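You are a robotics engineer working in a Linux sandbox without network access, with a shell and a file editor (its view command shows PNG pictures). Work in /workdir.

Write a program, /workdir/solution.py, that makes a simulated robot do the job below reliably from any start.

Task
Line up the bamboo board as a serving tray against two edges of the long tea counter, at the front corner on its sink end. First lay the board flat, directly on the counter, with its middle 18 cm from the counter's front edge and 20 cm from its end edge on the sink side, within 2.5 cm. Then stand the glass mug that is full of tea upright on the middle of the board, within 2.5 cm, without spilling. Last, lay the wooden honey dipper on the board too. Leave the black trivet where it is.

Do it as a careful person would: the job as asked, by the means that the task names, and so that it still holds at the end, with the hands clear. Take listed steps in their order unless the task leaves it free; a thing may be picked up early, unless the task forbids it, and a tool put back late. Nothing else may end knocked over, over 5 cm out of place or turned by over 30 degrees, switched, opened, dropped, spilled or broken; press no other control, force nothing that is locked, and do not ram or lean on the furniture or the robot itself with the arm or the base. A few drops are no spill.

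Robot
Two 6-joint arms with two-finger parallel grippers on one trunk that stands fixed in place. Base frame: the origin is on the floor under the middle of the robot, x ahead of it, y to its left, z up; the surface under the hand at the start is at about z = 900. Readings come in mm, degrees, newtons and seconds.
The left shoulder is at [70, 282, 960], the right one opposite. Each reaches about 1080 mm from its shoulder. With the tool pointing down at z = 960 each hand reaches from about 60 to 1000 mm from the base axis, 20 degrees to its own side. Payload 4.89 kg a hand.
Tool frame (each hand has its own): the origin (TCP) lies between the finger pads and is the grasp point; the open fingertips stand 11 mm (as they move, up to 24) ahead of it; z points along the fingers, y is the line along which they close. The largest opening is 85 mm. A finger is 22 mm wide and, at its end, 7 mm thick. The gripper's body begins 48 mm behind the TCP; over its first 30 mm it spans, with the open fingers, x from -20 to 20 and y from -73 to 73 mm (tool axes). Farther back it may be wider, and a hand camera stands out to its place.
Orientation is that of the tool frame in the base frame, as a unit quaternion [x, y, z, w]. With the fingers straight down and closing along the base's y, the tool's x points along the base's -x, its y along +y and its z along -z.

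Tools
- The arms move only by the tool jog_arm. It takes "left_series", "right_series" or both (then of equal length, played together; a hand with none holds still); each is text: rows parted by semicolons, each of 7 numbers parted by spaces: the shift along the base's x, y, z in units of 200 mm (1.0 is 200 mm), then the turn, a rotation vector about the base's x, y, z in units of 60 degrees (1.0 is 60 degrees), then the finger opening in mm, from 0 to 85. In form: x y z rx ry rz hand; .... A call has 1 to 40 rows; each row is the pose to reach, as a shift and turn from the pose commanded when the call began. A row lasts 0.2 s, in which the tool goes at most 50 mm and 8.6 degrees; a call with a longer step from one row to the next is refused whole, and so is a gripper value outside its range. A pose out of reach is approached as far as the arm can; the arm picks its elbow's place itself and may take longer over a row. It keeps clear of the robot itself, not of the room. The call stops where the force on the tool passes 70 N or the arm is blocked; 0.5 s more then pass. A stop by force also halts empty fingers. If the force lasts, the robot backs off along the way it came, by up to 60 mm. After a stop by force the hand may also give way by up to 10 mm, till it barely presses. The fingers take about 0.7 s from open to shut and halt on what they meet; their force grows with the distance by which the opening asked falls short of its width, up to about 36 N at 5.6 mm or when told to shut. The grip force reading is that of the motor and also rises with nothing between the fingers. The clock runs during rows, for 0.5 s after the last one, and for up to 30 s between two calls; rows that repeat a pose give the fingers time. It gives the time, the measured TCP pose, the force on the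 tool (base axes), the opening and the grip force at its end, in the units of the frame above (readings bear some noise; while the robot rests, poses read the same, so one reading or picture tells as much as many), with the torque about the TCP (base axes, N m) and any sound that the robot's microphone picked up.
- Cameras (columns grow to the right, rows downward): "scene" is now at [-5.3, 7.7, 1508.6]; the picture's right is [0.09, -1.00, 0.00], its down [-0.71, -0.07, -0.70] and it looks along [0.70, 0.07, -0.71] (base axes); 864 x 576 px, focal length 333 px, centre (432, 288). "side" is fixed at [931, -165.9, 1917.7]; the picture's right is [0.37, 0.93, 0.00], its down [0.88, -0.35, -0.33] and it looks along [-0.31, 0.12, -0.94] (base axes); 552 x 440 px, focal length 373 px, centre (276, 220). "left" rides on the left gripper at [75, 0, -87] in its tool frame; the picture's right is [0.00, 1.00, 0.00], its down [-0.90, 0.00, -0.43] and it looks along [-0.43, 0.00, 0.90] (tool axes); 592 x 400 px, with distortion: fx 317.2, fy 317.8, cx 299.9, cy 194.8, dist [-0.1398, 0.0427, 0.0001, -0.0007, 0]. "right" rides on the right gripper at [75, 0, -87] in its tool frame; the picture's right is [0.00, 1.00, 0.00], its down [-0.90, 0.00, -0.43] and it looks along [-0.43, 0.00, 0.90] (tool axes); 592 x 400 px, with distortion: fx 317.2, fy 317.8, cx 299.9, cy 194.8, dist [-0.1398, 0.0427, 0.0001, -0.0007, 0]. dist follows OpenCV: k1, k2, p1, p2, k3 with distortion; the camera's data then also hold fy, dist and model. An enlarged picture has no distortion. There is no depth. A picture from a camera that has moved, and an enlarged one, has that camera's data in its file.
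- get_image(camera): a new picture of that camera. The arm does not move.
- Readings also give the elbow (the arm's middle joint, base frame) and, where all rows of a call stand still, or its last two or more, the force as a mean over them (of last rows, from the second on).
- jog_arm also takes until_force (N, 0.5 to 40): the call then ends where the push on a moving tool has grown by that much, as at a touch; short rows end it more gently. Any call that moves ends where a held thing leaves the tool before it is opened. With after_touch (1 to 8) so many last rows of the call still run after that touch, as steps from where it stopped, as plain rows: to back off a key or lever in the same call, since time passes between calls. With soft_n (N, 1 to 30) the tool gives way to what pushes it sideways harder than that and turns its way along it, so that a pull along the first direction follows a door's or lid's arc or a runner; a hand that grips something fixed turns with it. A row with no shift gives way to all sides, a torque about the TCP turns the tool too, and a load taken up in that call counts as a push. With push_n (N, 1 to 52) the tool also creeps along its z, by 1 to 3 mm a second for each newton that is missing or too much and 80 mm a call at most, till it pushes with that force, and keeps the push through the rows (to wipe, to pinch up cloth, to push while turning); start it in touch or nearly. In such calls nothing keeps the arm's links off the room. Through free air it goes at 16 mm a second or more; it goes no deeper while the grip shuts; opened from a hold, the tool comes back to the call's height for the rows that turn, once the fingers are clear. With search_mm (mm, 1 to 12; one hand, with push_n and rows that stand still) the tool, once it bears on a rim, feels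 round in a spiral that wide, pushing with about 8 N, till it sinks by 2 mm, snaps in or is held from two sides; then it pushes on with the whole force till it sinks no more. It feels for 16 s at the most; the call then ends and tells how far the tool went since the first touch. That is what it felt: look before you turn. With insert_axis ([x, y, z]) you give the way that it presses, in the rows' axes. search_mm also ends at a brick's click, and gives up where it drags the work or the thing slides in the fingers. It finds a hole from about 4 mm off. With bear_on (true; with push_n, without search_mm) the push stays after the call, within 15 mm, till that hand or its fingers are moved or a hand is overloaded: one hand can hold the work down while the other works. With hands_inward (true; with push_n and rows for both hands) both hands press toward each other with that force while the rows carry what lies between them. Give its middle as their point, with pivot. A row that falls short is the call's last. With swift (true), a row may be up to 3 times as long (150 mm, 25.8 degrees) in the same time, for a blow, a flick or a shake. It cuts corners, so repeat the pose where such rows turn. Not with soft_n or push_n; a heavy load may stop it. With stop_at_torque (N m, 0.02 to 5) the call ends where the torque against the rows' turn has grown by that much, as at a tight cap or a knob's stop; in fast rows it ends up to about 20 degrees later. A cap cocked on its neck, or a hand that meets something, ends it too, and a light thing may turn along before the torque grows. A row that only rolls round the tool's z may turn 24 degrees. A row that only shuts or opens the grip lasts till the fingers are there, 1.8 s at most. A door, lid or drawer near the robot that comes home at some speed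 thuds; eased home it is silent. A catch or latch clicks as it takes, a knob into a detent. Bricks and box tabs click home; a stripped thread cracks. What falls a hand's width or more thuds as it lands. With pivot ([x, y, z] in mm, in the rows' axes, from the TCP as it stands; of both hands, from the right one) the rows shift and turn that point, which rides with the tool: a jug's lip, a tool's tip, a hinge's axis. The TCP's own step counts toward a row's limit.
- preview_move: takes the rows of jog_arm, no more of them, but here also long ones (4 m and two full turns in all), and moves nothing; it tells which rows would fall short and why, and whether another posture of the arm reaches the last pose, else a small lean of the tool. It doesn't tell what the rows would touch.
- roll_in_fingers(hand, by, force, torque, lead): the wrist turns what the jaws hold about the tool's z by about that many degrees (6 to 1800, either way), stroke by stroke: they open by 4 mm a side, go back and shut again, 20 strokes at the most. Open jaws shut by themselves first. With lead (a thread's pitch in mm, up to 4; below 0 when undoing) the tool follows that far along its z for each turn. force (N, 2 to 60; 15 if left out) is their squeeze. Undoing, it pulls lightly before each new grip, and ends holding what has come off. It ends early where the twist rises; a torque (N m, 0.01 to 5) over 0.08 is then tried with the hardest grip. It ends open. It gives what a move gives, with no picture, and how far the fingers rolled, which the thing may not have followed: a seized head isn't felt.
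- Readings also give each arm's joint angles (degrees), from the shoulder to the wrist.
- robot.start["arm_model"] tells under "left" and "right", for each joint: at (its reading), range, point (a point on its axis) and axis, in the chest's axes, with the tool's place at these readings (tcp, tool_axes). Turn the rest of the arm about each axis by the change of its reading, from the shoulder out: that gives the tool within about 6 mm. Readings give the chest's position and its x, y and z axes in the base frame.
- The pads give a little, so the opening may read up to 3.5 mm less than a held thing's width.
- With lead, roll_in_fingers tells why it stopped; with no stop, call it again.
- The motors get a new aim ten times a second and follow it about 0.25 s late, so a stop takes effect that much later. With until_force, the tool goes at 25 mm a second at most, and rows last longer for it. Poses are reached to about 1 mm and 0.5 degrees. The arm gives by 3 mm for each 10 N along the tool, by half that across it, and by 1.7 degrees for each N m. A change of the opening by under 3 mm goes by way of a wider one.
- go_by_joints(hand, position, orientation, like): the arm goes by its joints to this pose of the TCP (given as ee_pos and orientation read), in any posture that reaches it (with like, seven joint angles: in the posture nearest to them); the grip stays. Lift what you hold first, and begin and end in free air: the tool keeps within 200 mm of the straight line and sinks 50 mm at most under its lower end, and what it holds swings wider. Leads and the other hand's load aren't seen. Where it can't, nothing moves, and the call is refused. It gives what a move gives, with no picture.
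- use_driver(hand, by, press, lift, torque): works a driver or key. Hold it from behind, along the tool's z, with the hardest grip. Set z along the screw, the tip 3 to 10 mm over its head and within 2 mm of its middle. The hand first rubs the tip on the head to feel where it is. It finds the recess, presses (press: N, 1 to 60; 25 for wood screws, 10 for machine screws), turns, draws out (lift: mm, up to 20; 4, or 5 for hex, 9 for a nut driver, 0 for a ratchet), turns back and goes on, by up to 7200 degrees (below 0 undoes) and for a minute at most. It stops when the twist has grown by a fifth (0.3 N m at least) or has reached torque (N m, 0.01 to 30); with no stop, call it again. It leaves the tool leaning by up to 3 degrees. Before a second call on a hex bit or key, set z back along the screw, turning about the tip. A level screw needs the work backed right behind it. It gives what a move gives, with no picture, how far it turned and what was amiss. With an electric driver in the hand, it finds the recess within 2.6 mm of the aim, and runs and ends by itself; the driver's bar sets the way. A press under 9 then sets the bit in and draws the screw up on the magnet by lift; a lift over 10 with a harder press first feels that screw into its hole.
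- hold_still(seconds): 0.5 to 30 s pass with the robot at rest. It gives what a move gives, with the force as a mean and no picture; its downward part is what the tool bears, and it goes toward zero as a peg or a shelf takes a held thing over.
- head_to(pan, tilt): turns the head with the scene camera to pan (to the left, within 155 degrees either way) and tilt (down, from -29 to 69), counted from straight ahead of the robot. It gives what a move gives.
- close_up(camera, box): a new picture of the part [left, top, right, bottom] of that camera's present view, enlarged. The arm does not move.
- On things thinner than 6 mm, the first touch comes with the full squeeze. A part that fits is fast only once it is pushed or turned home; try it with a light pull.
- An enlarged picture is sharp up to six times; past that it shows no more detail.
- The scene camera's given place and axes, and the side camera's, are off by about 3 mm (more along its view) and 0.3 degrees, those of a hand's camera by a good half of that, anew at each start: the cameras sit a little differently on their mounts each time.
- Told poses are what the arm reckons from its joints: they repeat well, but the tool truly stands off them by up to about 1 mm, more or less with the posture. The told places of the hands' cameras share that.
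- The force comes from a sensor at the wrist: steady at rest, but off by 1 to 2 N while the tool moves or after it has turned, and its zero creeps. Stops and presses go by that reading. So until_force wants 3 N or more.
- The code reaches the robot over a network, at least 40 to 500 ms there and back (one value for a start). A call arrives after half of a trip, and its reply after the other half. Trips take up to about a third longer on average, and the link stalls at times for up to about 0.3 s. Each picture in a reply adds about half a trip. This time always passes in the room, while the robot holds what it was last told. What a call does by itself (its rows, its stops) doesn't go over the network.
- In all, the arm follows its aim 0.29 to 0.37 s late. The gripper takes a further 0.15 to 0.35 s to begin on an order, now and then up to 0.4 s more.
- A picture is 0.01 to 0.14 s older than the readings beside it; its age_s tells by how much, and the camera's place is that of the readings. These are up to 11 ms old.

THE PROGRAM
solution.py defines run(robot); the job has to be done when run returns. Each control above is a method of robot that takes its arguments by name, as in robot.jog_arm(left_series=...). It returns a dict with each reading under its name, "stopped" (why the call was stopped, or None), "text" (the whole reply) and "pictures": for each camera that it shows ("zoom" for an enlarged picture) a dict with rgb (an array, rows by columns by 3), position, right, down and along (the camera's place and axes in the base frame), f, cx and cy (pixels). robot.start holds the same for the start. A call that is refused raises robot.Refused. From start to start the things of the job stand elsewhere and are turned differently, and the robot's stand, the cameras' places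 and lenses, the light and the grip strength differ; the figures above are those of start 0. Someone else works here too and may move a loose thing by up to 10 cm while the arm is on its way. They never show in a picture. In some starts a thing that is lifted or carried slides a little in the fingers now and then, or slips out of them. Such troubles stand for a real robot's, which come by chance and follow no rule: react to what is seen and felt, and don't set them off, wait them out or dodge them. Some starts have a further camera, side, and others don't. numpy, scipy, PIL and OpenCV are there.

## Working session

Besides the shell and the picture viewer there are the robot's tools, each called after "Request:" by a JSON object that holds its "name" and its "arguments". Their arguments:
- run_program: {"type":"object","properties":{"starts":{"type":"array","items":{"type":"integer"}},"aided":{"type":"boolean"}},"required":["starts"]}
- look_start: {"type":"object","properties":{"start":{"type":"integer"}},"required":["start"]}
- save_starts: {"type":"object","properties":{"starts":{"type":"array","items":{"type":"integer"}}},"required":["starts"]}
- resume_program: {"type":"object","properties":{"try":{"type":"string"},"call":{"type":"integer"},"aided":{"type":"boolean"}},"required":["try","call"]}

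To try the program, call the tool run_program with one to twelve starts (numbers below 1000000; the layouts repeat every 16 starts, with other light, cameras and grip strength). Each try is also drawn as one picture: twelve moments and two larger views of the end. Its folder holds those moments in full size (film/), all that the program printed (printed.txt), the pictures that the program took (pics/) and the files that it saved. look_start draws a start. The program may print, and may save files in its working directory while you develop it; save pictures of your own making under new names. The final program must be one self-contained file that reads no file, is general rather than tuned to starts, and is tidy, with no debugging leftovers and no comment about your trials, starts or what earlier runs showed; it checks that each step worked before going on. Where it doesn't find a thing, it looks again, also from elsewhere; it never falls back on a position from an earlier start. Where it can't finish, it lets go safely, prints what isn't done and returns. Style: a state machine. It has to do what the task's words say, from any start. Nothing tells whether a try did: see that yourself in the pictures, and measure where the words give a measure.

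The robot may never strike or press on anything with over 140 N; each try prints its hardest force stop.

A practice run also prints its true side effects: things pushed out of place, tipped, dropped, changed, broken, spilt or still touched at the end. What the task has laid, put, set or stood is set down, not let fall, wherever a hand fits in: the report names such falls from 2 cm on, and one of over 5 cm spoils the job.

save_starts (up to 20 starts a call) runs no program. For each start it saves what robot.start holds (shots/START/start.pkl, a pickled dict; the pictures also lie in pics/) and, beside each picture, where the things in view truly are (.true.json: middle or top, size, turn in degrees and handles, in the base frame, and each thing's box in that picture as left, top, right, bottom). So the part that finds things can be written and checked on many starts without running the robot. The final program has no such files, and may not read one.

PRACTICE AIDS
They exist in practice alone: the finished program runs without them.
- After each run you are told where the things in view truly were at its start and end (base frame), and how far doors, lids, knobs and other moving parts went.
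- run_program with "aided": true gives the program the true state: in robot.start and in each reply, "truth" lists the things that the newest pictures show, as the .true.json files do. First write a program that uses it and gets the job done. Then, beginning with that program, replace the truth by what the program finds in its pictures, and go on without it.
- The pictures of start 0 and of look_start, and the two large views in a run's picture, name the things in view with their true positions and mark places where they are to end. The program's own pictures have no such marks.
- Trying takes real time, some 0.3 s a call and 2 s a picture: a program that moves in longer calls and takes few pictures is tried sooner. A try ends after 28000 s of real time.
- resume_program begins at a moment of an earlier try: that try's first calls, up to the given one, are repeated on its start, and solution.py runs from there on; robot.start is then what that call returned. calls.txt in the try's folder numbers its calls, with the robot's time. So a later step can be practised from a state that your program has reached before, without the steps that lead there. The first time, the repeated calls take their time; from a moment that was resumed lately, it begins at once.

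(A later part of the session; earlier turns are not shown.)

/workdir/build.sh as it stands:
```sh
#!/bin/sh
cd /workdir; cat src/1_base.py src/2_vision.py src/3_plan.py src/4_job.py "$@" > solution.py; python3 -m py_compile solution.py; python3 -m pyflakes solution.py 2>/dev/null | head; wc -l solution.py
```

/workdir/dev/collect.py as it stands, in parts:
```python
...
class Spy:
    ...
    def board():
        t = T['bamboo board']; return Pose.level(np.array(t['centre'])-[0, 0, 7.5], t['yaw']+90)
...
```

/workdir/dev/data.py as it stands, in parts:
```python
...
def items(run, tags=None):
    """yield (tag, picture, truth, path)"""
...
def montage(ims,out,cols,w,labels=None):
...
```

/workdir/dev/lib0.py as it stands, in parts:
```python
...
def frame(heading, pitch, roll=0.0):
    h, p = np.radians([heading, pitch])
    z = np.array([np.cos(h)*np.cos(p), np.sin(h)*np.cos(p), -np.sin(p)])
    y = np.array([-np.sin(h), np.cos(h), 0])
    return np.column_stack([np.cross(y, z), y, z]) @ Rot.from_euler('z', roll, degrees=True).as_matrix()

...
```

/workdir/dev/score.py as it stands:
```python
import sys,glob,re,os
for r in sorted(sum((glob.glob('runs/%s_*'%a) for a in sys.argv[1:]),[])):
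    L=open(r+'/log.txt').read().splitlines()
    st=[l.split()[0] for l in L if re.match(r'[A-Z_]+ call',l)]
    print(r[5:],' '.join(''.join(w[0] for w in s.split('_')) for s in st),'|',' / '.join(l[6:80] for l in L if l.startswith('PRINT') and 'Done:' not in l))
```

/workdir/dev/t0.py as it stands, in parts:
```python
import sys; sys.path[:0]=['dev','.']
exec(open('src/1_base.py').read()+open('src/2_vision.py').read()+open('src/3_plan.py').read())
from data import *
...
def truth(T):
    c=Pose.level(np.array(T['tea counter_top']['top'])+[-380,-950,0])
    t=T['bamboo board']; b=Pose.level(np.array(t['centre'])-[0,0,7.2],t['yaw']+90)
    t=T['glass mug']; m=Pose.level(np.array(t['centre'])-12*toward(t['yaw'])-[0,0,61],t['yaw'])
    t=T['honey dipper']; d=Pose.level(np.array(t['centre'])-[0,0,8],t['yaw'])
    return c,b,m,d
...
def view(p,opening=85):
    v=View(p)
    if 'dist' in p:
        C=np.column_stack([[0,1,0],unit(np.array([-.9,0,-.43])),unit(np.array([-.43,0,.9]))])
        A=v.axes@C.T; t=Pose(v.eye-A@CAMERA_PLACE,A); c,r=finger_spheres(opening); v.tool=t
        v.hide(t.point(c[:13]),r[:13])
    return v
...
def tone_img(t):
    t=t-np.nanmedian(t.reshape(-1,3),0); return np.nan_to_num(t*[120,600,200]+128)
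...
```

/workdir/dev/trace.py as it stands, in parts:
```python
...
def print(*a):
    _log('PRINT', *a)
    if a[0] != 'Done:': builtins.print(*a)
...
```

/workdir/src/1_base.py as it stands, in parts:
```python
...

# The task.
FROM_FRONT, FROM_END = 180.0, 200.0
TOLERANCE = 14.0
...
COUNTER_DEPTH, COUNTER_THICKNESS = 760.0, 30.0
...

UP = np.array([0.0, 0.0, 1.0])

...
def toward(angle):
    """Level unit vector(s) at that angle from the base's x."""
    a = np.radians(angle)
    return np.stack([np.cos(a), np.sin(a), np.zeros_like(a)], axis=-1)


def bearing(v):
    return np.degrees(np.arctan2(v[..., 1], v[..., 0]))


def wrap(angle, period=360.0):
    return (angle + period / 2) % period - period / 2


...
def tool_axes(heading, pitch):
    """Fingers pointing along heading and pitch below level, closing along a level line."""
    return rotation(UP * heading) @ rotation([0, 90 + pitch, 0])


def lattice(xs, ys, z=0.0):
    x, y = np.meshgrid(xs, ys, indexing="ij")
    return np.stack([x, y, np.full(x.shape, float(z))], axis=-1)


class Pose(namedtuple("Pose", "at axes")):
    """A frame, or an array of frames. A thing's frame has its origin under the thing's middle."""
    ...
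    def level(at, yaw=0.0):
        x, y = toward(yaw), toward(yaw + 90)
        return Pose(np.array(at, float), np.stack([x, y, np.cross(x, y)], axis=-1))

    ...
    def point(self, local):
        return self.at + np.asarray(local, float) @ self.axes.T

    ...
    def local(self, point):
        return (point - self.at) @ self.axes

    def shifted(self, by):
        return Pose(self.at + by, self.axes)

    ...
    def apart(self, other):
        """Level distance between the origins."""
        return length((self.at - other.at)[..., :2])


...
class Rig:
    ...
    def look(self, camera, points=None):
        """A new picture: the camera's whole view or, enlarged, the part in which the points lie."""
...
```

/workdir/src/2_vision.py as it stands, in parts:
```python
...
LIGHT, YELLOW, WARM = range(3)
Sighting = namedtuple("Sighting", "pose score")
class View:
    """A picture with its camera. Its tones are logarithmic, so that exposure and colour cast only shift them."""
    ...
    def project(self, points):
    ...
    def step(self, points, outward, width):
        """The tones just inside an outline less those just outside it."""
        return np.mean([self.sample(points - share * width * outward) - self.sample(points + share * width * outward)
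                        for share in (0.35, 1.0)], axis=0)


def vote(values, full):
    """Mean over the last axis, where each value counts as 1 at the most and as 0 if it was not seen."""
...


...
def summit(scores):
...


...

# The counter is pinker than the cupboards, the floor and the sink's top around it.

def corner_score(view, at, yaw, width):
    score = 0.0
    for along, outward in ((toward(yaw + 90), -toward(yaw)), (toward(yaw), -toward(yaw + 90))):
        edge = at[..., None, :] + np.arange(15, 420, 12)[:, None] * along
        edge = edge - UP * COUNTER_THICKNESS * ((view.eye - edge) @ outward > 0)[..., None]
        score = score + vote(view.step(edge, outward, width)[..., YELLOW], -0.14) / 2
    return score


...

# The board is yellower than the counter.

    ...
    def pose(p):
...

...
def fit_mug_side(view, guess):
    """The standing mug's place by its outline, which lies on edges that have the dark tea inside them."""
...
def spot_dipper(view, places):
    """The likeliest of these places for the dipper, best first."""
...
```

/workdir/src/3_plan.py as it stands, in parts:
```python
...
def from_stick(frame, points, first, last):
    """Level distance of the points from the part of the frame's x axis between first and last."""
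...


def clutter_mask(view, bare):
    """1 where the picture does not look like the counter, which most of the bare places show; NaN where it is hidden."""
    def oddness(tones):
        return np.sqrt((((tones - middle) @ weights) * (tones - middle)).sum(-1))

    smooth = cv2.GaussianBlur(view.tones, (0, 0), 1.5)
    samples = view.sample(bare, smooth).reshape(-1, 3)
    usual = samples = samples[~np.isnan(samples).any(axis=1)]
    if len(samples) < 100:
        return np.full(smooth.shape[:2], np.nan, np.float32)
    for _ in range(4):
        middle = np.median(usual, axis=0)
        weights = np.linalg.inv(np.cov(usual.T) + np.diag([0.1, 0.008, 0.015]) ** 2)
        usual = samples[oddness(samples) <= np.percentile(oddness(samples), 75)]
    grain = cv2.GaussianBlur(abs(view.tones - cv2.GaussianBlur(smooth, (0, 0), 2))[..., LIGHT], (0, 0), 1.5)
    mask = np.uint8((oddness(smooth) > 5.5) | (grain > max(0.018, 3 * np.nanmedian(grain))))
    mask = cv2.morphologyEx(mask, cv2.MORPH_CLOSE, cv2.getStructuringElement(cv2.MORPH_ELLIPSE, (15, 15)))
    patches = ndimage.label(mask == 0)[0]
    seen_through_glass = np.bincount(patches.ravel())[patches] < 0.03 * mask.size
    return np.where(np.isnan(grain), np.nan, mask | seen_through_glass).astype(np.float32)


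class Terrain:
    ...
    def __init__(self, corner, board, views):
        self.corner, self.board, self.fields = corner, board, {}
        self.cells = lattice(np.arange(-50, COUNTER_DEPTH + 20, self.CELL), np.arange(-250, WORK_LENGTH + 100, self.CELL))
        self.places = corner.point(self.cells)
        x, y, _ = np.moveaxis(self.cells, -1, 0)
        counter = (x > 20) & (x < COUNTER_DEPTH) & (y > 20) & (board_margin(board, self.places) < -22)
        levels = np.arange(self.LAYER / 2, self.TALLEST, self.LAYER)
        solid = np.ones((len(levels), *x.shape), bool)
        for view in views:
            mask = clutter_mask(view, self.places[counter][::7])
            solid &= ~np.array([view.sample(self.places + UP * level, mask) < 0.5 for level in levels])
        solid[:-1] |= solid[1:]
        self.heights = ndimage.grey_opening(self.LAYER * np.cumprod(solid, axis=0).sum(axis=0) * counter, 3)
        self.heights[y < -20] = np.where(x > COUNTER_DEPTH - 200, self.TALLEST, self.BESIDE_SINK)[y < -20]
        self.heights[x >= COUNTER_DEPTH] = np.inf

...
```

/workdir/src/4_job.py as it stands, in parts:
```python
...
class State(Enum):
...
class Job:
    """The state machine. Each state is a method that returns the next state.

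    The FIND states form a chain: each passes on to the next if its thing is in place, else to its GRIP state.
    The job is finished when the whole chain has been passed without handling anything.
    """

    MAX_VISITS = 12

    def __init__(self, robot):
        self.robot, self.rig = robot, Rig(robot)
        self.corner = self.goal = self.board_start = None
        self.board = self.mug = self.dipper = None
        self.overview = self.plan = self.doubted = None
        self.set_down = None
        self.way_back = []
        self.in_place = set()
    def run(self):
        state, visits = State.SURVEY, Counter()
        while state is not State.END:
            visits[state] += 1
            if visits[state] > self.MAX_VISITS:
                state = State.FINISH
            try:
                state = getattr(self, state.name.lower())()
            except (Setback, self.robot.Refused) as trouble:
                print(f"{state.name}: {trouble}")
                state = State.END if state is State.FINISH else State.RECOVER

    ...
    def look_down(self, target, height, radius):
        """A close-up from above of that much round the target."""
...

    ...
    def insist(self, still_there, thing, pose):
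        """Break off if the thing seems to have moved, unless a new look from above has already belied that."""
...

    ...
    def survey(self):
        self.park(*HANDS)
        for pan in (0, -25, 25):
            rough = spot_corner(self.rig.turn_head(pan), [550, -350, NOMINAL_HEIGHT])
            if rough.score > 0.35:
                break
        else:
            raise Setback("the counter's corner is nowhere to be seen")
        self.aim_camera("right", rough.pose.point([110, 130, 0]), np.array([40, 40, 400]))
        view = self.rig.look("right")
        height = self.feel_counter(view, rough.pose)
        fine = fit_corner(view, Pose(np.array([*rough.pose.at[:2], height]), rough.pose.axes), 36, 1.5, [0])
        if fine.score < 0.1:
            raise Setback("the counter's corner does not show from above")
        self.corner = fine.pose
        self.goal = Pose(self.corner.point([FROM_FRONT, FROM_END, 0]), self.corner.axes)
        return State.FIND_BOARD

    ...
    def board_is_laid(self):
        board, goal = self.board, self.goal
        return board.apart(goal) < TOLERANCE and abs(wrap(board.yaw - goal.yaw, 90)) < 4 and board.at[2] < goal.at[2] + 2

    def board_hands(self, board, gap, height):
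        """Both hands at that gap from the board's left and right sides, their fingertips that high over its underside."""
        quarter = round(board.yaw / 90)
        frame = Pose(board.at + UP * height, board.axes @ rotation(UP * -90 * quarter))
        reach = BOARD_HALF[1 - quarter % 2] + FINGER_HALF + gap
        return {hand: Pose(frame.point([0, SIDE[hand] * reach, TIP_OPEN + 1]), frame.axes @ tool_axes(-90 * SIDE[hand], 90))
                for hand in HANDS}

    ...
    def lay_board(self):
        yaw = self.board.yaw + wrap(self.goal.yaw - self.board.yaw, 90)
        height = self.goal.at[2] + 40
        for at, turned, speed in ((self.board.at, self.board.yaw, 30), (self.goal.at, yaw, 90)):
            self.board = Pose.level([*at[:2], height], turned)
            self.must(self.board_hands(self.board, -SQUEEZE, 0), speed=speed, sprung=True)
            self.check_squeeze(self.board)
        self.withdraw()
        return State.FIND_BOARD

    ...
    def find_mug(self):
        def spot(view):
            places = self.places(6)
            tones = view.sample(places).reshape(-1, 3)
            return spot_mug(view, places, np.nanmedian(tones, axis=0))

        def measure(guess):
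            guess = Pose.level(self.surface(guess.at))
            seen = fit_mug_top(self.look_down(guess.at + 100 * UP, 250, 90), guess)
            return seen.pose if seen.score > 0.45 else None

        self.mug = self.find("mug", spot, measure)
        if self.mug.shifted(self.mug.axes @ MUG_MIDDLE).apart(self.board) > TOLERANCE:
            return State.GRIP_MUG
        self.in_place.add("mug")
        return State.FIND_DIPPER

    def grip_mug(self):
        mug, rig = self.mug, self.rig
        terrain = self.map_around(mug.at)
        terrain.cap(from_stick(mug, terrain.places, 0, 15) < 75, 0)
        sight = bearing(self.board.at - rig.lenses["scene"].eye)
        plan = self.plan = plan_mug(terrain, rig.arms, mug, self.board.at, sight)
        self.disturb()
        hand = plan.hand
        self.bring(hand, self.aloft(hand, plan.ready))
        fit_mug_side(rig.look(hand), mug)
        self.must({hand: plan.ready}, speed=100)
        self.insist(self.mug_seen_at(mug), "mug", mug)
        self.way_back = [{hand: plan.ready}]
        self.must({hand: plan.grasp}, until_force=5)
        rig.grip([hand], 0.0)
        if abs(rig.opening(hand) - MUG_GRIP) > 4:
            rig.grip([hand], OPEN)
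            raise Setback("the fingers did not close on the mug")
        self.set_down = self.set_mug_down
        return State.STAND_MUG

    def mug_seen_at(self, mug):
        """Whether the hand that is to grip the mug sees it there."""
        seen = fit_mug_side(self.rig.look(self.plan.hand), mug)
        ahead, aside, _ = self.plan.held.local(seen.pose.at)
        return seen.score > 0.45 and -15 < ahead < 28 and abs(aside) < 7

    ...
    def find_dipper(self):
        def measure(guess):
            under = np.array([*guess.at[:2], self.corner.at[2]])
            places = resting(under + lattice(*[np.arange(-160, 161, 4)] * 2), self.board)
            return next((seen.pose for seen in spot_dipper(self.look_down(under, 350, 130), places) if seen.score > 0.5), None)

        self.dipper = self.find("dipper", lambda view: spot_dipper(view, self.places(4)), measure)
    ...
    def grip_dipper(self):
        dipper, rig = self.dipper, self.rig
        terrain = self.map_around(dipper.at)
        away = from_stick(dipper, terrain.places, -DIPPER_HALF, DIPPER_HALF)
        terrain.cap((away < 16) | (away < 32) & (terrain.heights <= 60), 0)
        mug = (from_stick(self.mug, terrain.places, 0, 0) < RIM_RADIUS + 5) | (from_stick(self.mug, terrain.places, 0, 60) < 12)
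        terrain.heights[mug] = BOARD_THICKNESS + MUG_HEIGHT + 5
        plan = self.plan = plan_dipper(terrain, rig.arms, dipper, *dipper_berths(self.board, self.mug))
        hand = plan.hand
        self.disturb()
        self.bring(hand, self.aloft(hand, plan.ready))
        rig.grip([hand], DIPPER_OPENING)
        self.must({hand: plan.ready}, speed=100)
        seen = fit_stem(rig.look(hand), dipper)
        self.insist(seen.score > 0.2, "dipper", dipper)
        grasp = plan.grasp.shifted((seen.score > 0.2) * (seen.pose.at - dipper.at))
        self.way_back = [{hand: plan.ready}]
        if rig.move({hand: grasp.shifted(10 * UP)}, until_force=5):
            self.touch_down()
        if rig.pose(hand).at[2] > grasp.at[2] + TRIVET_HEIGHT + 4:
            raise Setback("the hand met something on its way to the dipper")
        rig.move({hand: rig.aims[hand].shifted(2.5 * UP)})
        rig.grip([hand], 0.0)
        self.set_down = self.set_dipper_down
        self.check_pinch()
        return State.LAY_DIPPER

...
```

```bash
cd /workdir; python3 dev/score.py 013 | cut -c1-110; for r in runs/013_*; do echo $r; grep -E "fit_mug_top|fit_mug_side" $r/log.txt | head -3 | tr -s ' ' | tr '\n' '|'; echo; grep -E "fit_stem|INJECT drop" $r/log.txt | sed -E 's/\[[^]]*\]//' | tr -s ' ' | tr '\n' '|'; echo; done; sed -n '/INJECT drop/,$p' runs/013_start48/log.txt | cut -c1-130 | head -50; sed -n '/INJECT belief board/,/LAY_BOARD/p' runs/013_start55/log.txt | cut -c1-130 | head; sed -n '/INJECT belief board/,/LAY_BOARD/p' runs/013_start51/log.txt | cut -c1-130 | head -4; head -6 runs/013_start48/log.txt runs/013_start17/log.txt | grep -v "^ *m"; grep fit_corner runs/013_start48/log.txt runs/013_start17/log.txt
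```

```text
013_start17 S FB GB LB FB FM GM SM FM FD GD R FB FM FD GD R FB FM FD GD LD FB FM FD F | INJECT belief board [ 
013_start2002 S FB GB LB FB FM GM SM FM FD GD R FB FM FD GD R FB FM FD GD LD FB FM FD F | INJECT belief board 
013_start21 S FB GB LB FB FM GM SM FM FD GD R FB FM FD GD R FB FM FD GD LD FB FM FD F | INJECT belief board [-
013_start48 S FB GB LB FB FM GM SM FM FD GD R FB FM FD GD R FB FM FD GD LD R FB FM FD GD LD FB FM FD F | INJEC
013_start51 S FB GB R FB GB LB FB FM GM SM FM FD GD R FB FM FD GD R FB FM FD GD LD FB FM FD F | INJECT belief 
013_start54 S FB GB LB FB FM GM SM FM FD GD R FB FM FD GD R FB FM FD GD LD FB FM FD F | INJECT belief board [ 
013_start55 S FB GB R FB GB LB FB FM GM SM FM FD GD R FB FM FD GD R FB FM FD GD LD FB FM FD F | INJECT belief 
013_start60 S FB GB LB FB FM GM SM FM FD GD R FB FM FD GD R FB FM FD GD LD FB FM FD F | INJECT belief board [ 
runs/013_start17
 fit_mug_top [ 843.8 -280.9 899.4] y87.0 t0.0 s0.83| fit_mug_side [ 867.1 -268.5 899.4] y87.0 t0.0 s0.77| fit_mug_side [ 849.3 -279.2 899.4] y87.0 t0.0 s0.73|
 fit_stem y2.5 t0.0 s1.00|PRINT INJECT drop -22| fit_stem y16.0 t0.0 s1.00|
runs/013_start2002
 fit_mug_top [ 913.5 -325.6 899.4] y131.0 t0.0 s0.83| fit_mug_side [ 926.7 -330.4 899.4] y131.0 t0.0 s0.55| fit_mug_side [ 923.2 -331.5 899.4] y131.0 t0.0 s0.67|
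 fit_stem y10.1 t0.0 s0.00| fit_stem y-1.7 t0.0 s0.98|PRINT INJECT drop -34| fit_stem y-32.6 t0.0 s1.00|
runs/013_start21
 fit_mug_top [ 916.8 -188. 899.5] y47.0 t0.0 s0.87| fit_mug_top [ 917.2 -187.7 899.5] y46.0 t0.0 s0.80| fit_mug_side [ 937.2 -184.9 899.5] y46.0 t0.0 s0.66|
 fit_stem y-149.3 t0.0 s0.00| fit_stem y-153.9 t0.0 s1.00|PRINT INJECT drop -46| fit_stem y-132.2 t0.0 s0.98|
runs/013_start48
 fit_mug_top [ 927.3 -187.2 900.1] y50.0 t0.0 s0.84| fit_mug_side [ 953.9 -186. 900.1] y50.0 t0.0 s0.65| fit_mug_side [ 939.1 -187.6 900.1] y50.0 t0.0 s0.78|
 fit_stem y-0.1 t0.0 s0.00| fit_stem y-8.5 t0.0 s1.00|PRINT INJECT drop -27| fit_stem y16.3 t0.0 s1.00| fit_stem y27.3 t0.0 s1.00|
runs/013_start51
 fit_mug_top [868.1 -82.3 899.9] y170.0 t0.0 s0.85| fit_mug_side [887.2 -84.9 899.9] y170.0 t0.0 s0.56| fit_mug_side [881. -85.6 899.9] y170.0 t0.0 s0.71|
 fit_stem y-99.3 t0.0 s0.06| fit_stem y-84.5 t0.0 s1.00|PRINT INJECT drop -43| fit_stem y-97.1 t0.0 s0.92|
runs/013_start54
 fit_mug_top [855.3 -91.1 899.7] y-94.0 t0.0 s0.83| fit_mug_side [861.7 -67.7 899.7] y-94.0 t0.0 s0.52| fit_mug_side [861.5 -74.9 899.7] y-94.0 t0.0 s0.62|
 fit_stem y71.2 t0.0 s0.02| fit_stem y81.3 t0.0 s1.00|PRINT INJECT drop -34| fit_stem y83.4 t0.0 s0.99|
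runs/013_start55
 fit_mug_top [ 991.9 -245.6 899.8] y-84.0 t0.0 s0.86| fit_mug_side [1008.5 -254.7 899.8] y-84.0 t0.0 s0.67| fit_mug_side [ 996.6 -246.9 899.8] y-84.0 t0.0 s0.70|
 fit_stem y-96.7 t0.0 s0.06| fit_stem y-82.5 t0.0 s0.98|PRINT INJECT drop 20| fit_stem y-79.4 t0.0 s1.00|
runs/013_start60
 fit_mug_top [ 864.9 -151.4 899.7] y85.0 t0.0 s0.83| fit_mug_side [ 887.1 -135.9 899.7] y85.0 t0.0 s0.74| fit_mug_side [ 871.1 -144.1 899.7] y85.0 t0.0 s0.73|
 fit_stem y27.1 t0.0 s0.00| fit_stem y40.9 t0.0 s1.00|PRINT INJECT drop -24| fit_stem y-52.6 t0.0 s1.00|
PRINT INJECT drop -27
      m 91 l [537.2 -83.8 954.1] op 16.0 f [0.  0.4 0.5] 
      T 91 honey dipper [578.0, -72.0, 909.0] 16.0 36
      m 92 l [537.2 -83.7 954.1] op 0.0 f [0.  0.2 0.3] 
PRINT LAY_DIPPER: the dipper is not between the fingers
RECOVER call 92 t 246.8
      m 93 l [537.1 -83.7 954.1] op 25.8 f [-0.2  0.4  0. ] 
      m 94 l [515.1 -89.6 993.3] op 25.8 f [-0.1  0.4  0.7] 
FIND_BOARD call 96 t 256.4
   fit_board [ 630.5 -204.5  902.2] y-0.4 t0.2 s0.79
FIND_MUG call 99 t 267.2
   fit_mug_top [ 630.7 -210.6  915.1] y99.0 t0.0 s0.88
FIND_DIPPER call 101 t 269.7
   spot_dipper [578.4 -72.3 900.1] y16.3 t0.0 s0.79
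GRIP_DIPPER call 103 t 272.8
   plan_dipper cost 471 left lean 40 held [577.4 -70.5 900.1] y40.3 t0.0
      m 111 l [607.3 -45.4 973.8] op 29.9 f [-4.8  6.1 -0.8] 
   fit_stem [578.3 -71.9 900.1] y16.3 t0.0 s1.00
      m 113 l [582.4 -65.9 935.6] op 29.9 f [ 0.4 -0.1 -0.2] 
      m 114 l [582.7 -65.4 930. ] op 29.9 f [-0.3  0.9  0. ] STOP stopped in row 8 (left hand): the force on the tool changed by a
      m 115 l [582.9 -65.5 932.3] op 29.9 f [-0.4  0.2  0.3] 
      m 116 l [582.8 -65.1 932.5] op 9.9 f [-0.4  2.   0.7] 
      T 116 honey dipper [577.0, -70.0, 908.0] 23.0 50
LAY_DIPPER call 116 t 303.8
      m 117 l [582.7 -66.6 955.5] op 0.0 f [-0.6  0.2 -0.1] STOP stopped in row 4 (left hand): the held thing left the tool; the c
      T 117 honey dipper [575.0, -63.0, 909.0] 27.0 101
PRINT LAY_DIPPER: stopped in row 4 (left hand): the held thing left the tool; the commanded pose is now the measured one
RECOVER call 117 t 305.7
      m 118 l [582.7 -66.6 955.6] op 25.8 f [-0.6  0.5 -0.4] 
      m 119 l [597.8 -54.3 998.2] op 25.8 f [-0.6  0.1 -0.7] 
FIND_BOARD call 121 t 315.2
   fit_board [ 630.3 -205.3  902.5] y-0.3 t0.4 s0.80
FIND_MUG call 124 t 323.2
   fit_mug_top [ 631.  -211.3  915.1] y99.0 t0.0 s0.88
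FIND_DIPPER call 126 t 325.5
   spot_dipper [575.9 -63.7 900.1] y27.3 t0.0 s0.88
GRIP_DIPPER call 128 t 328.6
   plan_dipper cost 121 left lean 30 held [574.6 -62.1 900.1] y51.3 t0.0
      m 136 l [593.1 -39.2 979. ] op 29.9 f [-0.7  0.4  1.4] 
   fit_stem [575.5 -62.8 900.1] y27.3 t0.0 s1.00
      m 138 l [576.3 -58.  936.1] op 29.9 f [-0.1  0.4 -0.4] 
      m 139 l [576.1 -58.1 925.8] op 29.9 f [0. 0. 1.] STOP stopped in row 11 (left hand): the force on the tool changed by as muc
      m 140 l [575.9 -58.  927.9] op 29.9 f [ 0.4 -0.8  0. ] 
      m 141 l [576.2 -57.8 928.8] op 9.5 f [1.1 0.3 2.2] 
      T 141 bamboo board [633.0, -211.0, 907.0] -89.0 0
      T 141 glass mug [632.0, -205.0, 976.0] 100.0 0
      T 141 honey dipper [575.0, -60.0, 908.0] 50.0 121
LAY_DIPPER call 141 t 359.1
      m 142 l [577.9 -58.7 956.3] op 9.5 f [ 0.1 -0.2 -0.6] 
      T 142 honey dipper [576.0, -61.0, 936.0] 50.0 121
PRINT INJECT belief board [50.9 16.6  0. ]
GRIP_BOARD call 13 t 27.0
PRINT GRIP_BOARD: an arm was held up on its way
RECOVER call 14 t 32.2
FIND_BOARD call 14 t 32.2
   fit_board [610.6 300.7 919. ] y0.4 t1.7 s0.59
   fit_board [610.1 301.6 920. ] y-0.0 t0.6 s0.72
GRIP_BOARD call 19 t 43.6
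   fit_board [609.5 300.6 918.1] y-0.3 t0.5 s0.48
      m 23 l [610.1 437.3 959.9] op 85.1 f [ 2.  -0.5  3.3] r [609.3 163.8 960.2] op 85.1 f [5.7 6.6 0.1] 
PRINT INJECT belief board [-36. -42.   0.]
GRIP_BOARD call 13 t 25.4
   fit_board [562.  248.  922.3] y-0.3 t2.6 s0.24
PRINT GRIP_BOARD: the board is not where it was seen
==> runs/013_start48/log.txt <==
SURVEY call 0 t 0.0
   fit_corner [ 446. -406.  900.] y0.0 t0.0 s0.83
   fit_corner [ 450. -402.  900.] y-0.5 t0.0 s0.64
   spot_corner [ 450. -402.  900.] y-0.5 t0.0 s0.64

==> runs/013_start17/log.txt <==
SURVEY call 0 t 0.0
   fit_corner [ 398. -406.  900.] y0.0 t0.0 s0.84
   fit_corner [ 410. -406.  900.] y0.5 t0.0 s0.64
   spot_corner [ 410. -406.  900.] y0.5 t0.0 s0.64
runs/013_start48/log.txt:   fit_corner [ 446. -406.  900.] y0.0 t0.0 s0.83
runs/013_start48/log.txt:   fit_corner [ 450. -402.  900.] y-0.5 t0.0 s0.64
runs/013_start48/log.txt:   fit_corner [ 448.5 -402.   900.1] y-0.5 t0.0 s0.31
runs/013_start17/log.txt:   fit_corner [ 398. -406.  900.] y0.0 t0.0 s0.84
runs/013_start17/log.txt:   fit_corner [ 410. -406.  900.] y0.5 t0.0 s0.64
runs/013_start17/log.txt:   fit_corner [ 404.  -410.5  899.4] y0.5 t0.0 s0.18
```

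```bash
cd /workdir; cat > dev/t10.py <<'E'
exec(open('dev/t0.py').read())
import re
ims=[];lab=[]
for r in sorted(glob.glob('runs/01[0-9]_*')):
    L=open(r+'/log.txt').read()
    g=lambda m:(np.array([float(x) for x in m[0].split()]),float(m[1]),float(m[2]))
    ro=g(re.findall(r'spot_corner \[(.*?)\] y(\S+) t\S+ s(\S+)',L)[-1]); fi=g(re.findall(r'fit_corner \[(.*?)\] y(\S+) t\S+ s(\S+)',L)[-1])
    tr=np.round(fi[0]/50)*50
    print(r[5:],(ro[0]-tr)[:2],ro[1:],fi[0]-tr,fi[2])
    if r[5:] in ('013_start17','012_start3003','011_start41'):
        p=[p for t,p,_,_ in items(r,['survey'])][-1]; v=view(p)
        for im in (p['rgb'].copy(),tone_img(v.tones).clip(0,255).astype(np.uint8)):
            for c,col in ((tr,(0,0,255)),(fi[0],(255,0,0))):
              for u in v.project(c+np.r_[np.arange(0,400,30)[:,None]*[1,0,0],np.arange(0,400,30)[:,None]*[0,1,0]]):
                cv2.circle(im,(int(u[0]),int(u[1])),1,col,-1)
            ims.append(im)
montage(ims[::2]+ims[1::2],'pics/a.png',3,592)
E
python3 dev/t10.py 2>&1 | tail -40
```

```text
010_start32 [-8. -2.] (0.0, 0.61) [ 1.  -2.   0.2] 0.28
011_start33 [ 6. -2.] (1.2, 0.62) [ 7.5 -3.5 -0.2] 0.19
011_start34 [2. 2.] (0.0, 0.66) [ 2.   2.  -0.2] 0.21
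011_start35 [-2.  6.] (0.0, 0.62) [-0.5  1.5 -1. ] 0.22
011_start36 [ 6. -4.] (0.5, 0.65) [ 1.5 -2.5 -0.3] 0.22
011_start37 [ 4. -8.] (0.2, 0.63) [ 2.5  1.  -0.2] 0.3
011_start38 [  6. -10.] (0.5, 0.64) [ 3.  -4.  -0.4] 0.21
011_start39 [ 0. -4.] (-0.2, 0.62) [ 0.   2.  -0.2] 0.29
011_start40 [4. 6.] (0.0, 0.63) [ 2.5  1.5 -0.4] 0.22
011_start41 [ 0. -6.] (-0.2, 0.6) [ 0.  -3.  -0.4] 0.31
011_start42 [ 2. -2.] (0.0, 0.61) [-2.5 -3.5 -0.1] 0.31
011_start43 [4. 2.] (-0.5, 0.61) [1.  0.5 0. ] 0.23
011_start44 [0. 6.] (-0.8, 0.61) [ 0.   3.  -0.4] 0.26
012_start1001 [0. 6.] (-0.2, 0.64) [ 0.   0.  -0.1] 0.23
012_start17 [ 6. -2.] (-0.5, 0.65) [ 1.5 -2.  -0.6] 0.24
012_start19 [  6. -10.] (0.2, 0.62) [ 1.5 -2.5 -0.2] 0.25
012_start2002 [ 2. -2.] (-0.2, 0.65) [-2.5  2.5 -0.6] 0.28
012_start21 [12. -4.] (-0.5, 0.59) [-1.5 -1.  -0.4] 0.33
012_start3003 [0. 2.] (-0.2, 0.72) [ 1.5  0.5 -0.4] 0.22
012_start4004 [-2. -4.] (0.2, 0.61) [-0.5 -2.5 -0.9] 0.2
012_start45 [-4.  6.] (0.2, 0.6) [0.5 0.  0. ] 0.24
012_start46 [4. 0.] (-0.2, 0.65) [ 1.   3.  -0.2] 0.23
012_start47 [2. 6.] (-0.2, 0.59) [-1.  -3.  -0.2] 0.32
012_start5005 [ 8. -2.] (0.0, 0.61) [ 3.5  2.5 -0.2] 0.28
012_start6006 [ 6. -2.] (0.2, 0.66) [3.  1.  0.6] 0.21
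013_start17 [10. -6.] (0.5, 0.64) [  4.  -10.5  -0.6] 0.18
013_start2002 [ 2. -2.] (-0.2, 0.66) [-2.5  2.5 -0.6] 0.29
013_start21 [12. -4.] (-0.5, 0.59) [-3.  -1.  -0.5] 0.33
013_start48 [ 0. -2.] (-0.5, 0.64) [-1.5 -2.   0.1] 0.31
013_start51 [-2. -2.] (-0.2, 0.62) [-2.  -0.5 -0.1] 0.22
013_start54 [2. 2.] (-0.8, 0.71) [-2.5  2.  -0.3] 0.23
013_start55 [0. 4.] (-0.5, 0.7) [-3.  -0.5 -0.2] 0.28
013_start60 [4. 6.] (0.0, 0.64) [ 2.5  1.5 -0.3] 0.28
```

View /workdir/pics/a.png

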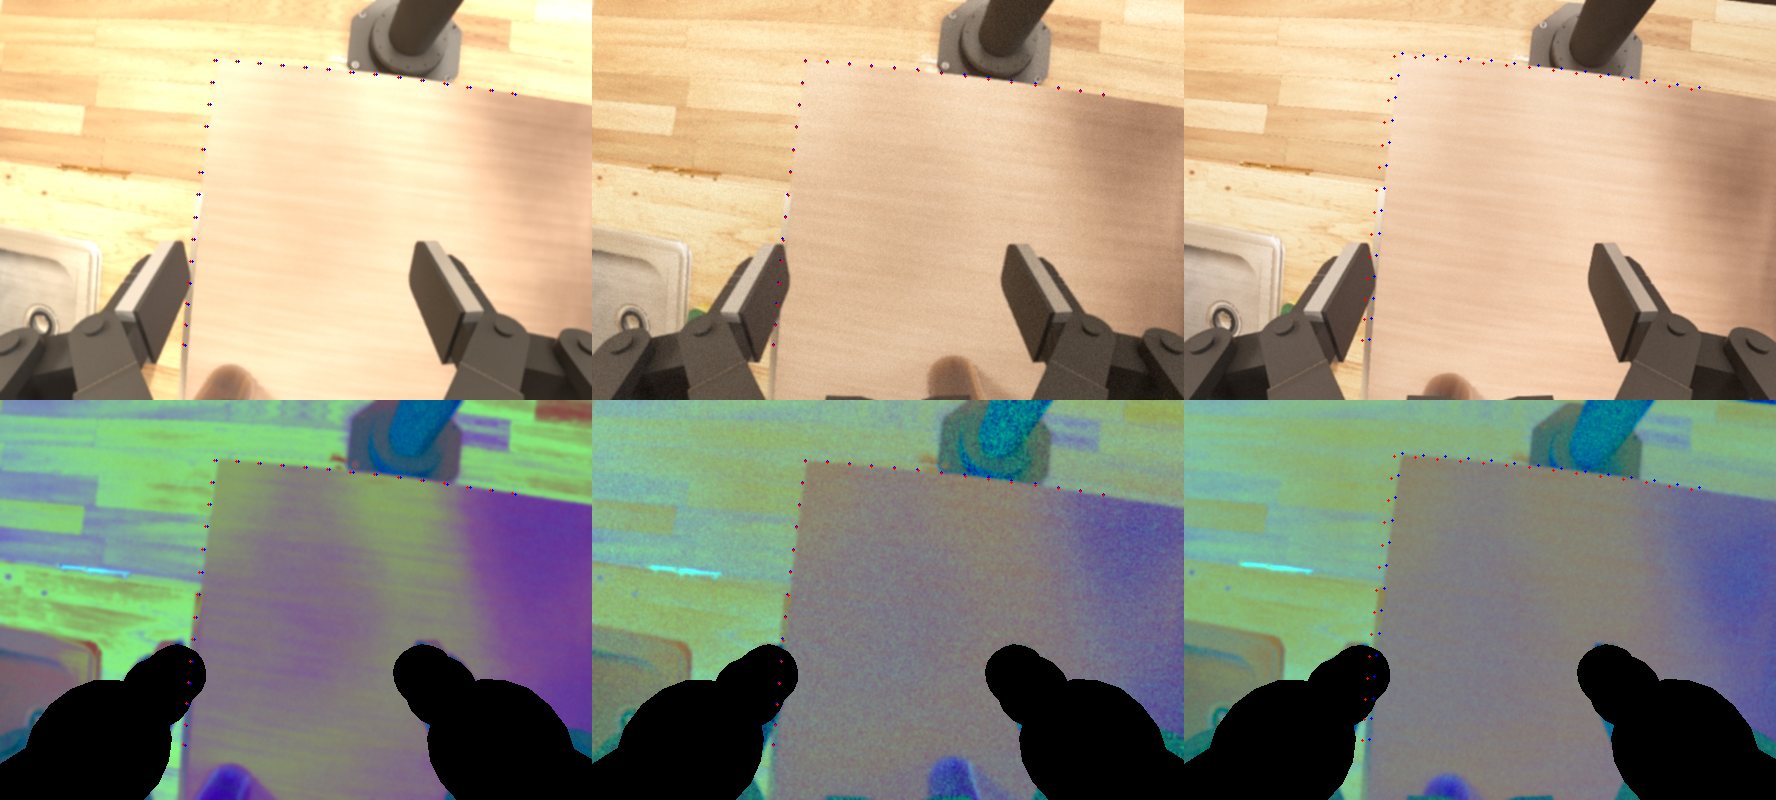

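```bash
cd /workdir; python3 - <<'E'
s=open('src/2_vision.py').read()
old=s[s.index('def corner_score('):s.index('# The board is yellower')]
new='''def corner_score(view, at, yaw, width, end_length):
    score = 0.0
    for extent, along, inward in ((EDGE_LENGTH, yaw + 90, yaw), (end_length, yaw, yaw + 90)):
        edge, outward = at[..., None, :] + np.linspace(10, extent, 40)[:, None] * toward(along), -toward(inward)
        edge = edge - UP * COUNTER_THICKNESS * ((view.eye - edge) @ outward > 0)[..., None]
        score = score + vote(view.step(edge, outward, width)[..., YELLOW], -0.14) / 2
    return score


def fit_corner(view, guess, reach, cell, turns, end_length=EDGE_LENGTH):
    """The counter's front corner at the sink: x runs along its end edge, y along its front edge."""
    places = guess.at + lattice(*[np.arange(-reach, reach + 1, cell)] * 2)
    scores = np.array([corner_score(view, places, guess.yaw + turn, 2 * cell + 2, end_length) for turn in turns])
    turn, *place = summit(scores)
    return Sighting(Pose.level(places[tuple(place)], guess.yaw + turns[turn]), scores.max())


def spot_corner(view, around):
    rough = fit_corner(view, Pose.level(around), 520, 16, np.arange(-15, 16, 5))
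    return fit_corner(view, rough.pose, 32, 4, np.arange(-4, 4.1, 0.25))


'''
s=s.replace(old,new)
s=s.replace('''floor and the sink's top around it.

def''','''floor and the sink's top around it.

EDGE_LENGTH = 420.0  # how much of each edge is looked at


def''')
open('src/2_vision.py','w').write(s)
E
cat > dev/t10.py <<'E'
exec(open('dev/t0.py').read())
import re
R=[]
for r in sorted(glob.glob('runs/01[0-9]_*')):
    L=open(r+'/log.txt').read()
    g=lambda m:(np.array([float(x) for x in m[0].split()]),float(m[1]),float(m[2]))
    fi=g(re.findall(r'fit_corner \[(.*?)\] y(\S+) t\S+ s(\S+)',L)[-1])
    tr=np.round(fi[0]/50)*50
    P=[p for t,p,_,_ in items(r,['survey'])]; v=view(P[-1]); ro=spot_corner(View(P[0]),[550,-350,900])
    row=[*(ro.pose.at-tr)[:2],ro.pose.yaw,ro.score]
    for turns in ([0],np.arange(-1.5,1.6,.5)):
        f=fit_corner(v,ro.pose,36,1.5,turns,140); row+=[*(f.pose.point([180,200,0])-tr-[180,200,0])[:2],f.pose.yaw,f.score]
    R.append(row)
R=np.array(R); print(R.min(0),R.max(0),R.mean(0),R.std(0),sep='\n')
E
python3 dev/t10.py 2>&1 | tail
```

```text
[ -8.   -10.    -0.75   0.59  -2.63  -2.08  -0.75   0.27  -2.63  -1.79  -0.5    0.28]
[12.    6.    0.75  0.72  4.75  5.    0.75  0.42  3.5   3.42  0.25  0.42]
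[ 2.67 -0.67 -0.1   0.63  0.6   1.07 -0.1   0.33  0.65  1.07 -0.1   0.34]
[4.14 4.25 0.35 0.03 1.95 1.62 0.35 0.03 1.79 1.41 0.23 0.03]
```

```bash
cd /workdir; cat > dev/t11.py <<'E'
exec(open('dev/t0.py').read())
rng=np.random.default_rng(0); R={2:[],3:[]}
for r in sorted(glob.glob('runs/013_*')):
    P=[(p,T) for t,p,T,_ in items(r,['grip_mug']) if 'dist' in p]
    for k in (2,3):
        p,T=P[k]; v=view(p); m=truth(T)[2]; head=bearing(v.tool.axes[:,2])
        for d in (0,15,30,50,75,100):
            for a in range(0,360,45) if d else [0]:
                g=m.shifted(-d*toward(head+a)); s=fit_mug_side(v,g); R[k].append([d,a,*Pose.level(g.at,head).local(s.pose.at)[:2],s.score])
for k,f in ((2,2),(3,1)):
    Q=np.array(R[k]); print(Q[Q[:,0]==0][:,2:].T)
    ok=(Q[:,4]>.45)&(abs(Q[:,2]-8*f)<20*(1+(f-1)*.4))&(abs(Q[:,3])<8*f)
    for d in (15,30,50,75,100): print(k,d,[int(ok[(Q[:,0]==d)&(Q[:,1]==a)].sum()) for a in range(0,360,45)])
E
python3 dev/t11.py 2>&1 | tail -20; grep -c . runs/013_start55/calls.txt; grep -B1 -A3 "^GRIP_BOARD call 13" runs/013_start55/log.txt | head -0
```

```text
[[22.81 13.74 28.19 10.89 18.91 25.54 21.39 21.35]
 [-4.24  4.01 -4.71 -1.57 -3.61  2.77  1.87 -2.54]
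 [ 0.77  0.56  0.69  0.66  0.56  0.52  0.67  0.74]]
2 15 [8, 8, 5, 8, 8, 8, 4, 8]
2 30 [2, 0, 0, 1, 8, 0, 0, 0]
2 50 [0, 0, 0, 0, 0, 0, 0, 0]
2 75 [0, 0, 0, 0, 0, 0, 0, 0]
2 100 [0, 0, 0, 0, 0, 0, 0, 0]
[[ 7.25 11.42  7.8  10.58 12.59 18.03  4.72  7.65]
 [-1.5   0.65 -1.74 -3.12 -3.41  0.28  1.43  0.12]
 [ 0.71  0.67  0.79  0.78  0.71  0.62  0.7   0.73]]
3 15 [7, 2, 0, 3, 7, 0, 0, 0]
3 30 [0, 0, 0, 0, 2, 0, 0, 0]
3 50 [0, 0, 0, 0, 0, 0, 0, 0]
3 75 [0, 0, 0, 0, 1, 0, 0, 0]
3 100 [0, 0, 0, 0, 0, 0, 0, 0]
144
```

```bash
cd /workdir; python3 - <<'E'
s=open('src/4_job.py').read()
def rep(a,b):
    global s
    assert s.count(a)==1,(s.count(a),a)
    s=s.replace(a,b)
rep('''        fine = fit_corner(view, Pose(np.array([*rough.pose.at[:2], height]), rough.pose.axes), 36, 1.5, [0])
        if fine.score < 0.1:''','''        guess = Pose.level([*rough.pose.at[:2], height], rough.pose.yaw)
        fine = fit_corner(view, guess, 36, 1.5, np.arange(-1.5, 1.6, 0.5), FREE_END)
        if fine.score < 0.14:''')
rep('''        fit_mug_side(rig.look(hand), mug)
''','''        self.insist(self.mug_seen_at(mug, 16), "mug", mug)
''')
rep('self.insist(self.mug_seen_at(mug), "mug", mug)','self.insist(self.mug_seen_at(mug, 8), "mug", mug)')
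rep('''    def mug_seen_at(self, mug):
        """Whether the hand that is to grip the mug sees it there."""''','''    def mug_seen_at(self, mug, slack):
        """Whether the hand that is to grip the mug sees it there. Its clear walls make it seem farther off."""''')
rep("seen.score > 0.45 and -15 < ahead < 28 and abs(aside) < 7","seen.score > 0.4 and -12 < ahead < 14 + 2 * slack and abs(aside) < slack")
rep('''    MAX_VISITS = 12
''','''    MAX_VISITS = {State.GRIP_BOARD: 8, State.GRIP_MUG: 10, State.GRIP_DIPPER: 10, State.RECOVER: 18}
''')
rep("if visits[state] > self.MAX_VISITS:","if visits[state] > self.MAX_VISITS.get(state, np.inf):")
rep('''        return board.apart(goal) < TOLERANCE and abs(wrap(board.yaw - goal.yaw, 90)) < 4 and board.at[2] < goal.at[2] + 2
''','''        square, flat = abs(wrap(board.yaw - goal.yaw, 90)) < 4, board.at[2] < goal.at[2] + 2
        return square and flat and board.apart(goal) < BOARD_TOLERANCE
''')
rep(".apart(self.board) > TOLERANCE",".apart(self.board) > MUG_TOLERANCE")
rep('''        for at, turned, speed in ((self.board.at, self.board.yaw, 30), (self.goal.at, yaw, 90)):''','''        pace = 25 if self.mug else 90  # the mug may be on it by now
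        for at, turned, speed in ((self.board.at, self.board.yaw, 30), (self.goal.at, yaw, pace)):''')
rep('''        """Both hands at that gap from the board's left and right sides, their fingertips that high over its underside."""''','''        """Both hands at that gap from the board's two sides, their fingertips that high over its underside."""''')
rep('''        return {hand: Pose(frame.point([0, SIDE[hand] * reach, TIP_OPEN + 1]), frame.axes @ tool_axes(-90 * SIDE[hand], 90))
                for hand in HANDS}''','''        return {hand: Pose(frame.point([0, side * reach, TIP_OPEN + 1]), frame.axes @ tool_axes(-90 * side, 90))
                for hand, side in SIDE.items()}''')
rep('''            return next((seen.pose for seen in spot_dipper(self.look_down(under, 350, 130), places) if seen.score > 0.5), None)
''','''            sightings = spot_dipper(self.look_down(under, 350, 130), places)
            return next((seen.pose for seen in sightings if seen.score > 0.5), None)
''')
rep('''        mug = (from_stick(self.mug, terrain.places, 0, 0) < RIM_RADIUS + 5) | (from_stick(self.mug, terrain.places, 0, 60) < 12)
        terrain.heights[mug] = BOARD_THICKNESS + MUG_HEIGHT + 5
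''','''        glass, handle = (from_stick(self.mug, terrain.places, 0, end) for end in (0, HANDLE_END[0]))
        terrain.heights[(glass < RIM_RADIUS + 5) | (handle < 12)] = BOARD_THICKNESS + MUG_HEIGHT + 5
''')
open('src/4_job.py','w').write(s)
s=open('src/1_base.py').read()
old=s[s.index("# The task."):s.index("UP = np.array")]
new='''# The task. The tolerances leave room for errors of measurement.
FROM_FRONT, FROM_END = 180.0, 200.0
BOARD_TOLERANCE, MUG_TOLERANCE = 17.0, 14.0

# The things.
NOMINAL_HEIGHT = 900.0
COUNTER_DEPTH, COUNTER_THICKNESS = 760.0, 30.0
FREE_END = 140.0  # the counter stands out this far before the sink's unit
WORK_LENGTH = 1000.0  # of the counter, from its sink end
BOARD_HALF = np.array([150.0, 110.0])
BOARD_THICKNESS, BOARD_CORNER = 15.0, 25.0
TRIVET_HEIGHT = 18.0
MUG_HEIGHT, RIM_RADIUS = 121.0, 40.0
MUG_PROFILE = (0.0, 50.0, 70.0, 100.0, MUG_HEIGHT), (32.4, 32.4, 33.4, 36.2, RIM_RADIUS)  # heights, radii
TEA_LEVEL, TEA_RADIUS = 92.0, 32.0
MUG_MIDDLE = np.array([6.0, 0.0, 0.0])  # from the glass's axis, toward the handle
HANDLE_END = np.array([61.5, 0.0, 85.0])
DIPPER_HALF, STEM_RADIUS = 54.0, 5.0
HEAD_PLACE, HEAD_HALF, HEAD_RADIUS = 38.0, 16.0, 11.0
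DIPPER_SLOPE = 0.07  # of its stem, as it lies on its head

# The robot.
HANDS = ("left", "right")
SIDE = {"left": 1.0, "right": -1.0}
OPEN = 85.0
TIP_OPEN, TIP_SHUT = 11.0, 24.0  # the fingertips, ahead of the TCP
FINGER_HALF = 11.0
CAMERA_PLACE = np.array([75.0, 0.0, -87.0])
CAMERA_AIM = np.array([-0.309, 0.0, 0.951])  # a line of sight that passes well clear of the fingers
TRAVEL_HEIGHT = 235.0
PARKING = np.array([400.0, 570.0, 1200.0])  # of the left hand, out of the head's view
SQUEEZE = 7.0  # each hand aims this far into the board's side
MUG_GRIP = 74.0  # the opening when the glass is held as planned

'''
s=s.replace(old,new)
open('src/1_base.py','w').write(s)
s=open('src/3_plan.py').read()
rep('''        self.cells = lattice(np.arange(-50, COUNTER_DEPTH + 20, self.CELL), np.arange(-250, WORK_LENGTH + 100, self.CELL))
''','''        self.cells = lattice(np.arange(-50, COUNTER_DEPTH + 20, self.CELL),
                             np.arange(-250, WORK_LENGTH + 100, self.CELL))
''')
rep('''"""1 where the picture does not look like the counter, which most of the bare places show; NaN where it is hidden."""''','''"""1 where the picture is unlike the counter, which most of the bare places show; NaN where it is hidden."""''')
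open('src/3_plan.py','w').write(s)
E
./build.sh; awk 'length>120{print FILENAME":"FNR": "length}' src/*.py; cat dev/t6.py
```

```text
1312 solution.py
exec(open('dev/t0.py').read())
import pickle
st=pickle.load(open('shots/0/start.pkl','rb')); arms={h:Arm(st['arm_model'][h],np.array(st['chest position'])) for h in HANDS}
np.set_printoptions(precision=0)
for r in RUNS:
    D={tag:(view(p),T) for tag,p,T,_ in items(r,['zone0','zone1','zone2','mugtop','diptop','dipside'])}
    b0=truth(D['zone0'][1])[1]
    c,b,m,d=truth(D['zone1'][1]); t=time.time()
    T=Terrain(c,b,[D[k][0] for k in ('zone1','mugtop')]); T.cap(board_margin(b0,T.places)>-10,18); T.cap(from_stick(m,T.places,0,0)<80,0)
    try:
        p=plan_mug(T,arms,m,b.point([0,0,15]),bearing(b.at)); out=[r[-2:],round(p.cost),p.hand[0],'hd',round(p.held.yaw),'off',round(wrap(p.held.yaw-m.yaw)),p.route[1].at-(p.route[0].at+p.route[2].at)/2,round(p.route[0].at[2]-p.grasp.at[2])]
    except Setback as e: out=[r[-2:],e]
    t1=time.time();c,b,m,d=truth(D['zone2'][1])
    T=Terrain(c,b,[D[k][0] for k in ('zone2','diptop','dipside')]); T.cap(board_margin(b0,T.places)>-10,18)
    q=from_stick(d,T.places,-54,54); T.cap((q<16)|(q<32)&(T.heights<=60),0)
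    T.heights[(from_stick(m,T.places,0,0)<46)|(from_stick(m,T.places,0,60)<14)]=141
    try:
        p=plan_dipper(T,arms,d,*dipper_berths(b,m)); e=p.held.carried(p.grasp,p.route[-1])
        out+=['|',round(p.cost),p.hand[0],'strain',round(float(T.strain(arms[p.hand],p.grasp,hand_spheres(30),True))),'lean',round(p.grasp.tilt),'skew',round(wrap(p.held.yaw-d.yaw)),'s',round(d.local(p.grasp.point([0,0,18]))[0]),'to',b.local(e.at),round(e.yaw),'turn',round(wrap(e.yaw-d.yaw)),p.route[1].at-(p.route[0].at+p.route[2].at)/2]
    except Setback as e: out+=[e]
    print(*out)
print(t1-t,time.time()-t1)
```

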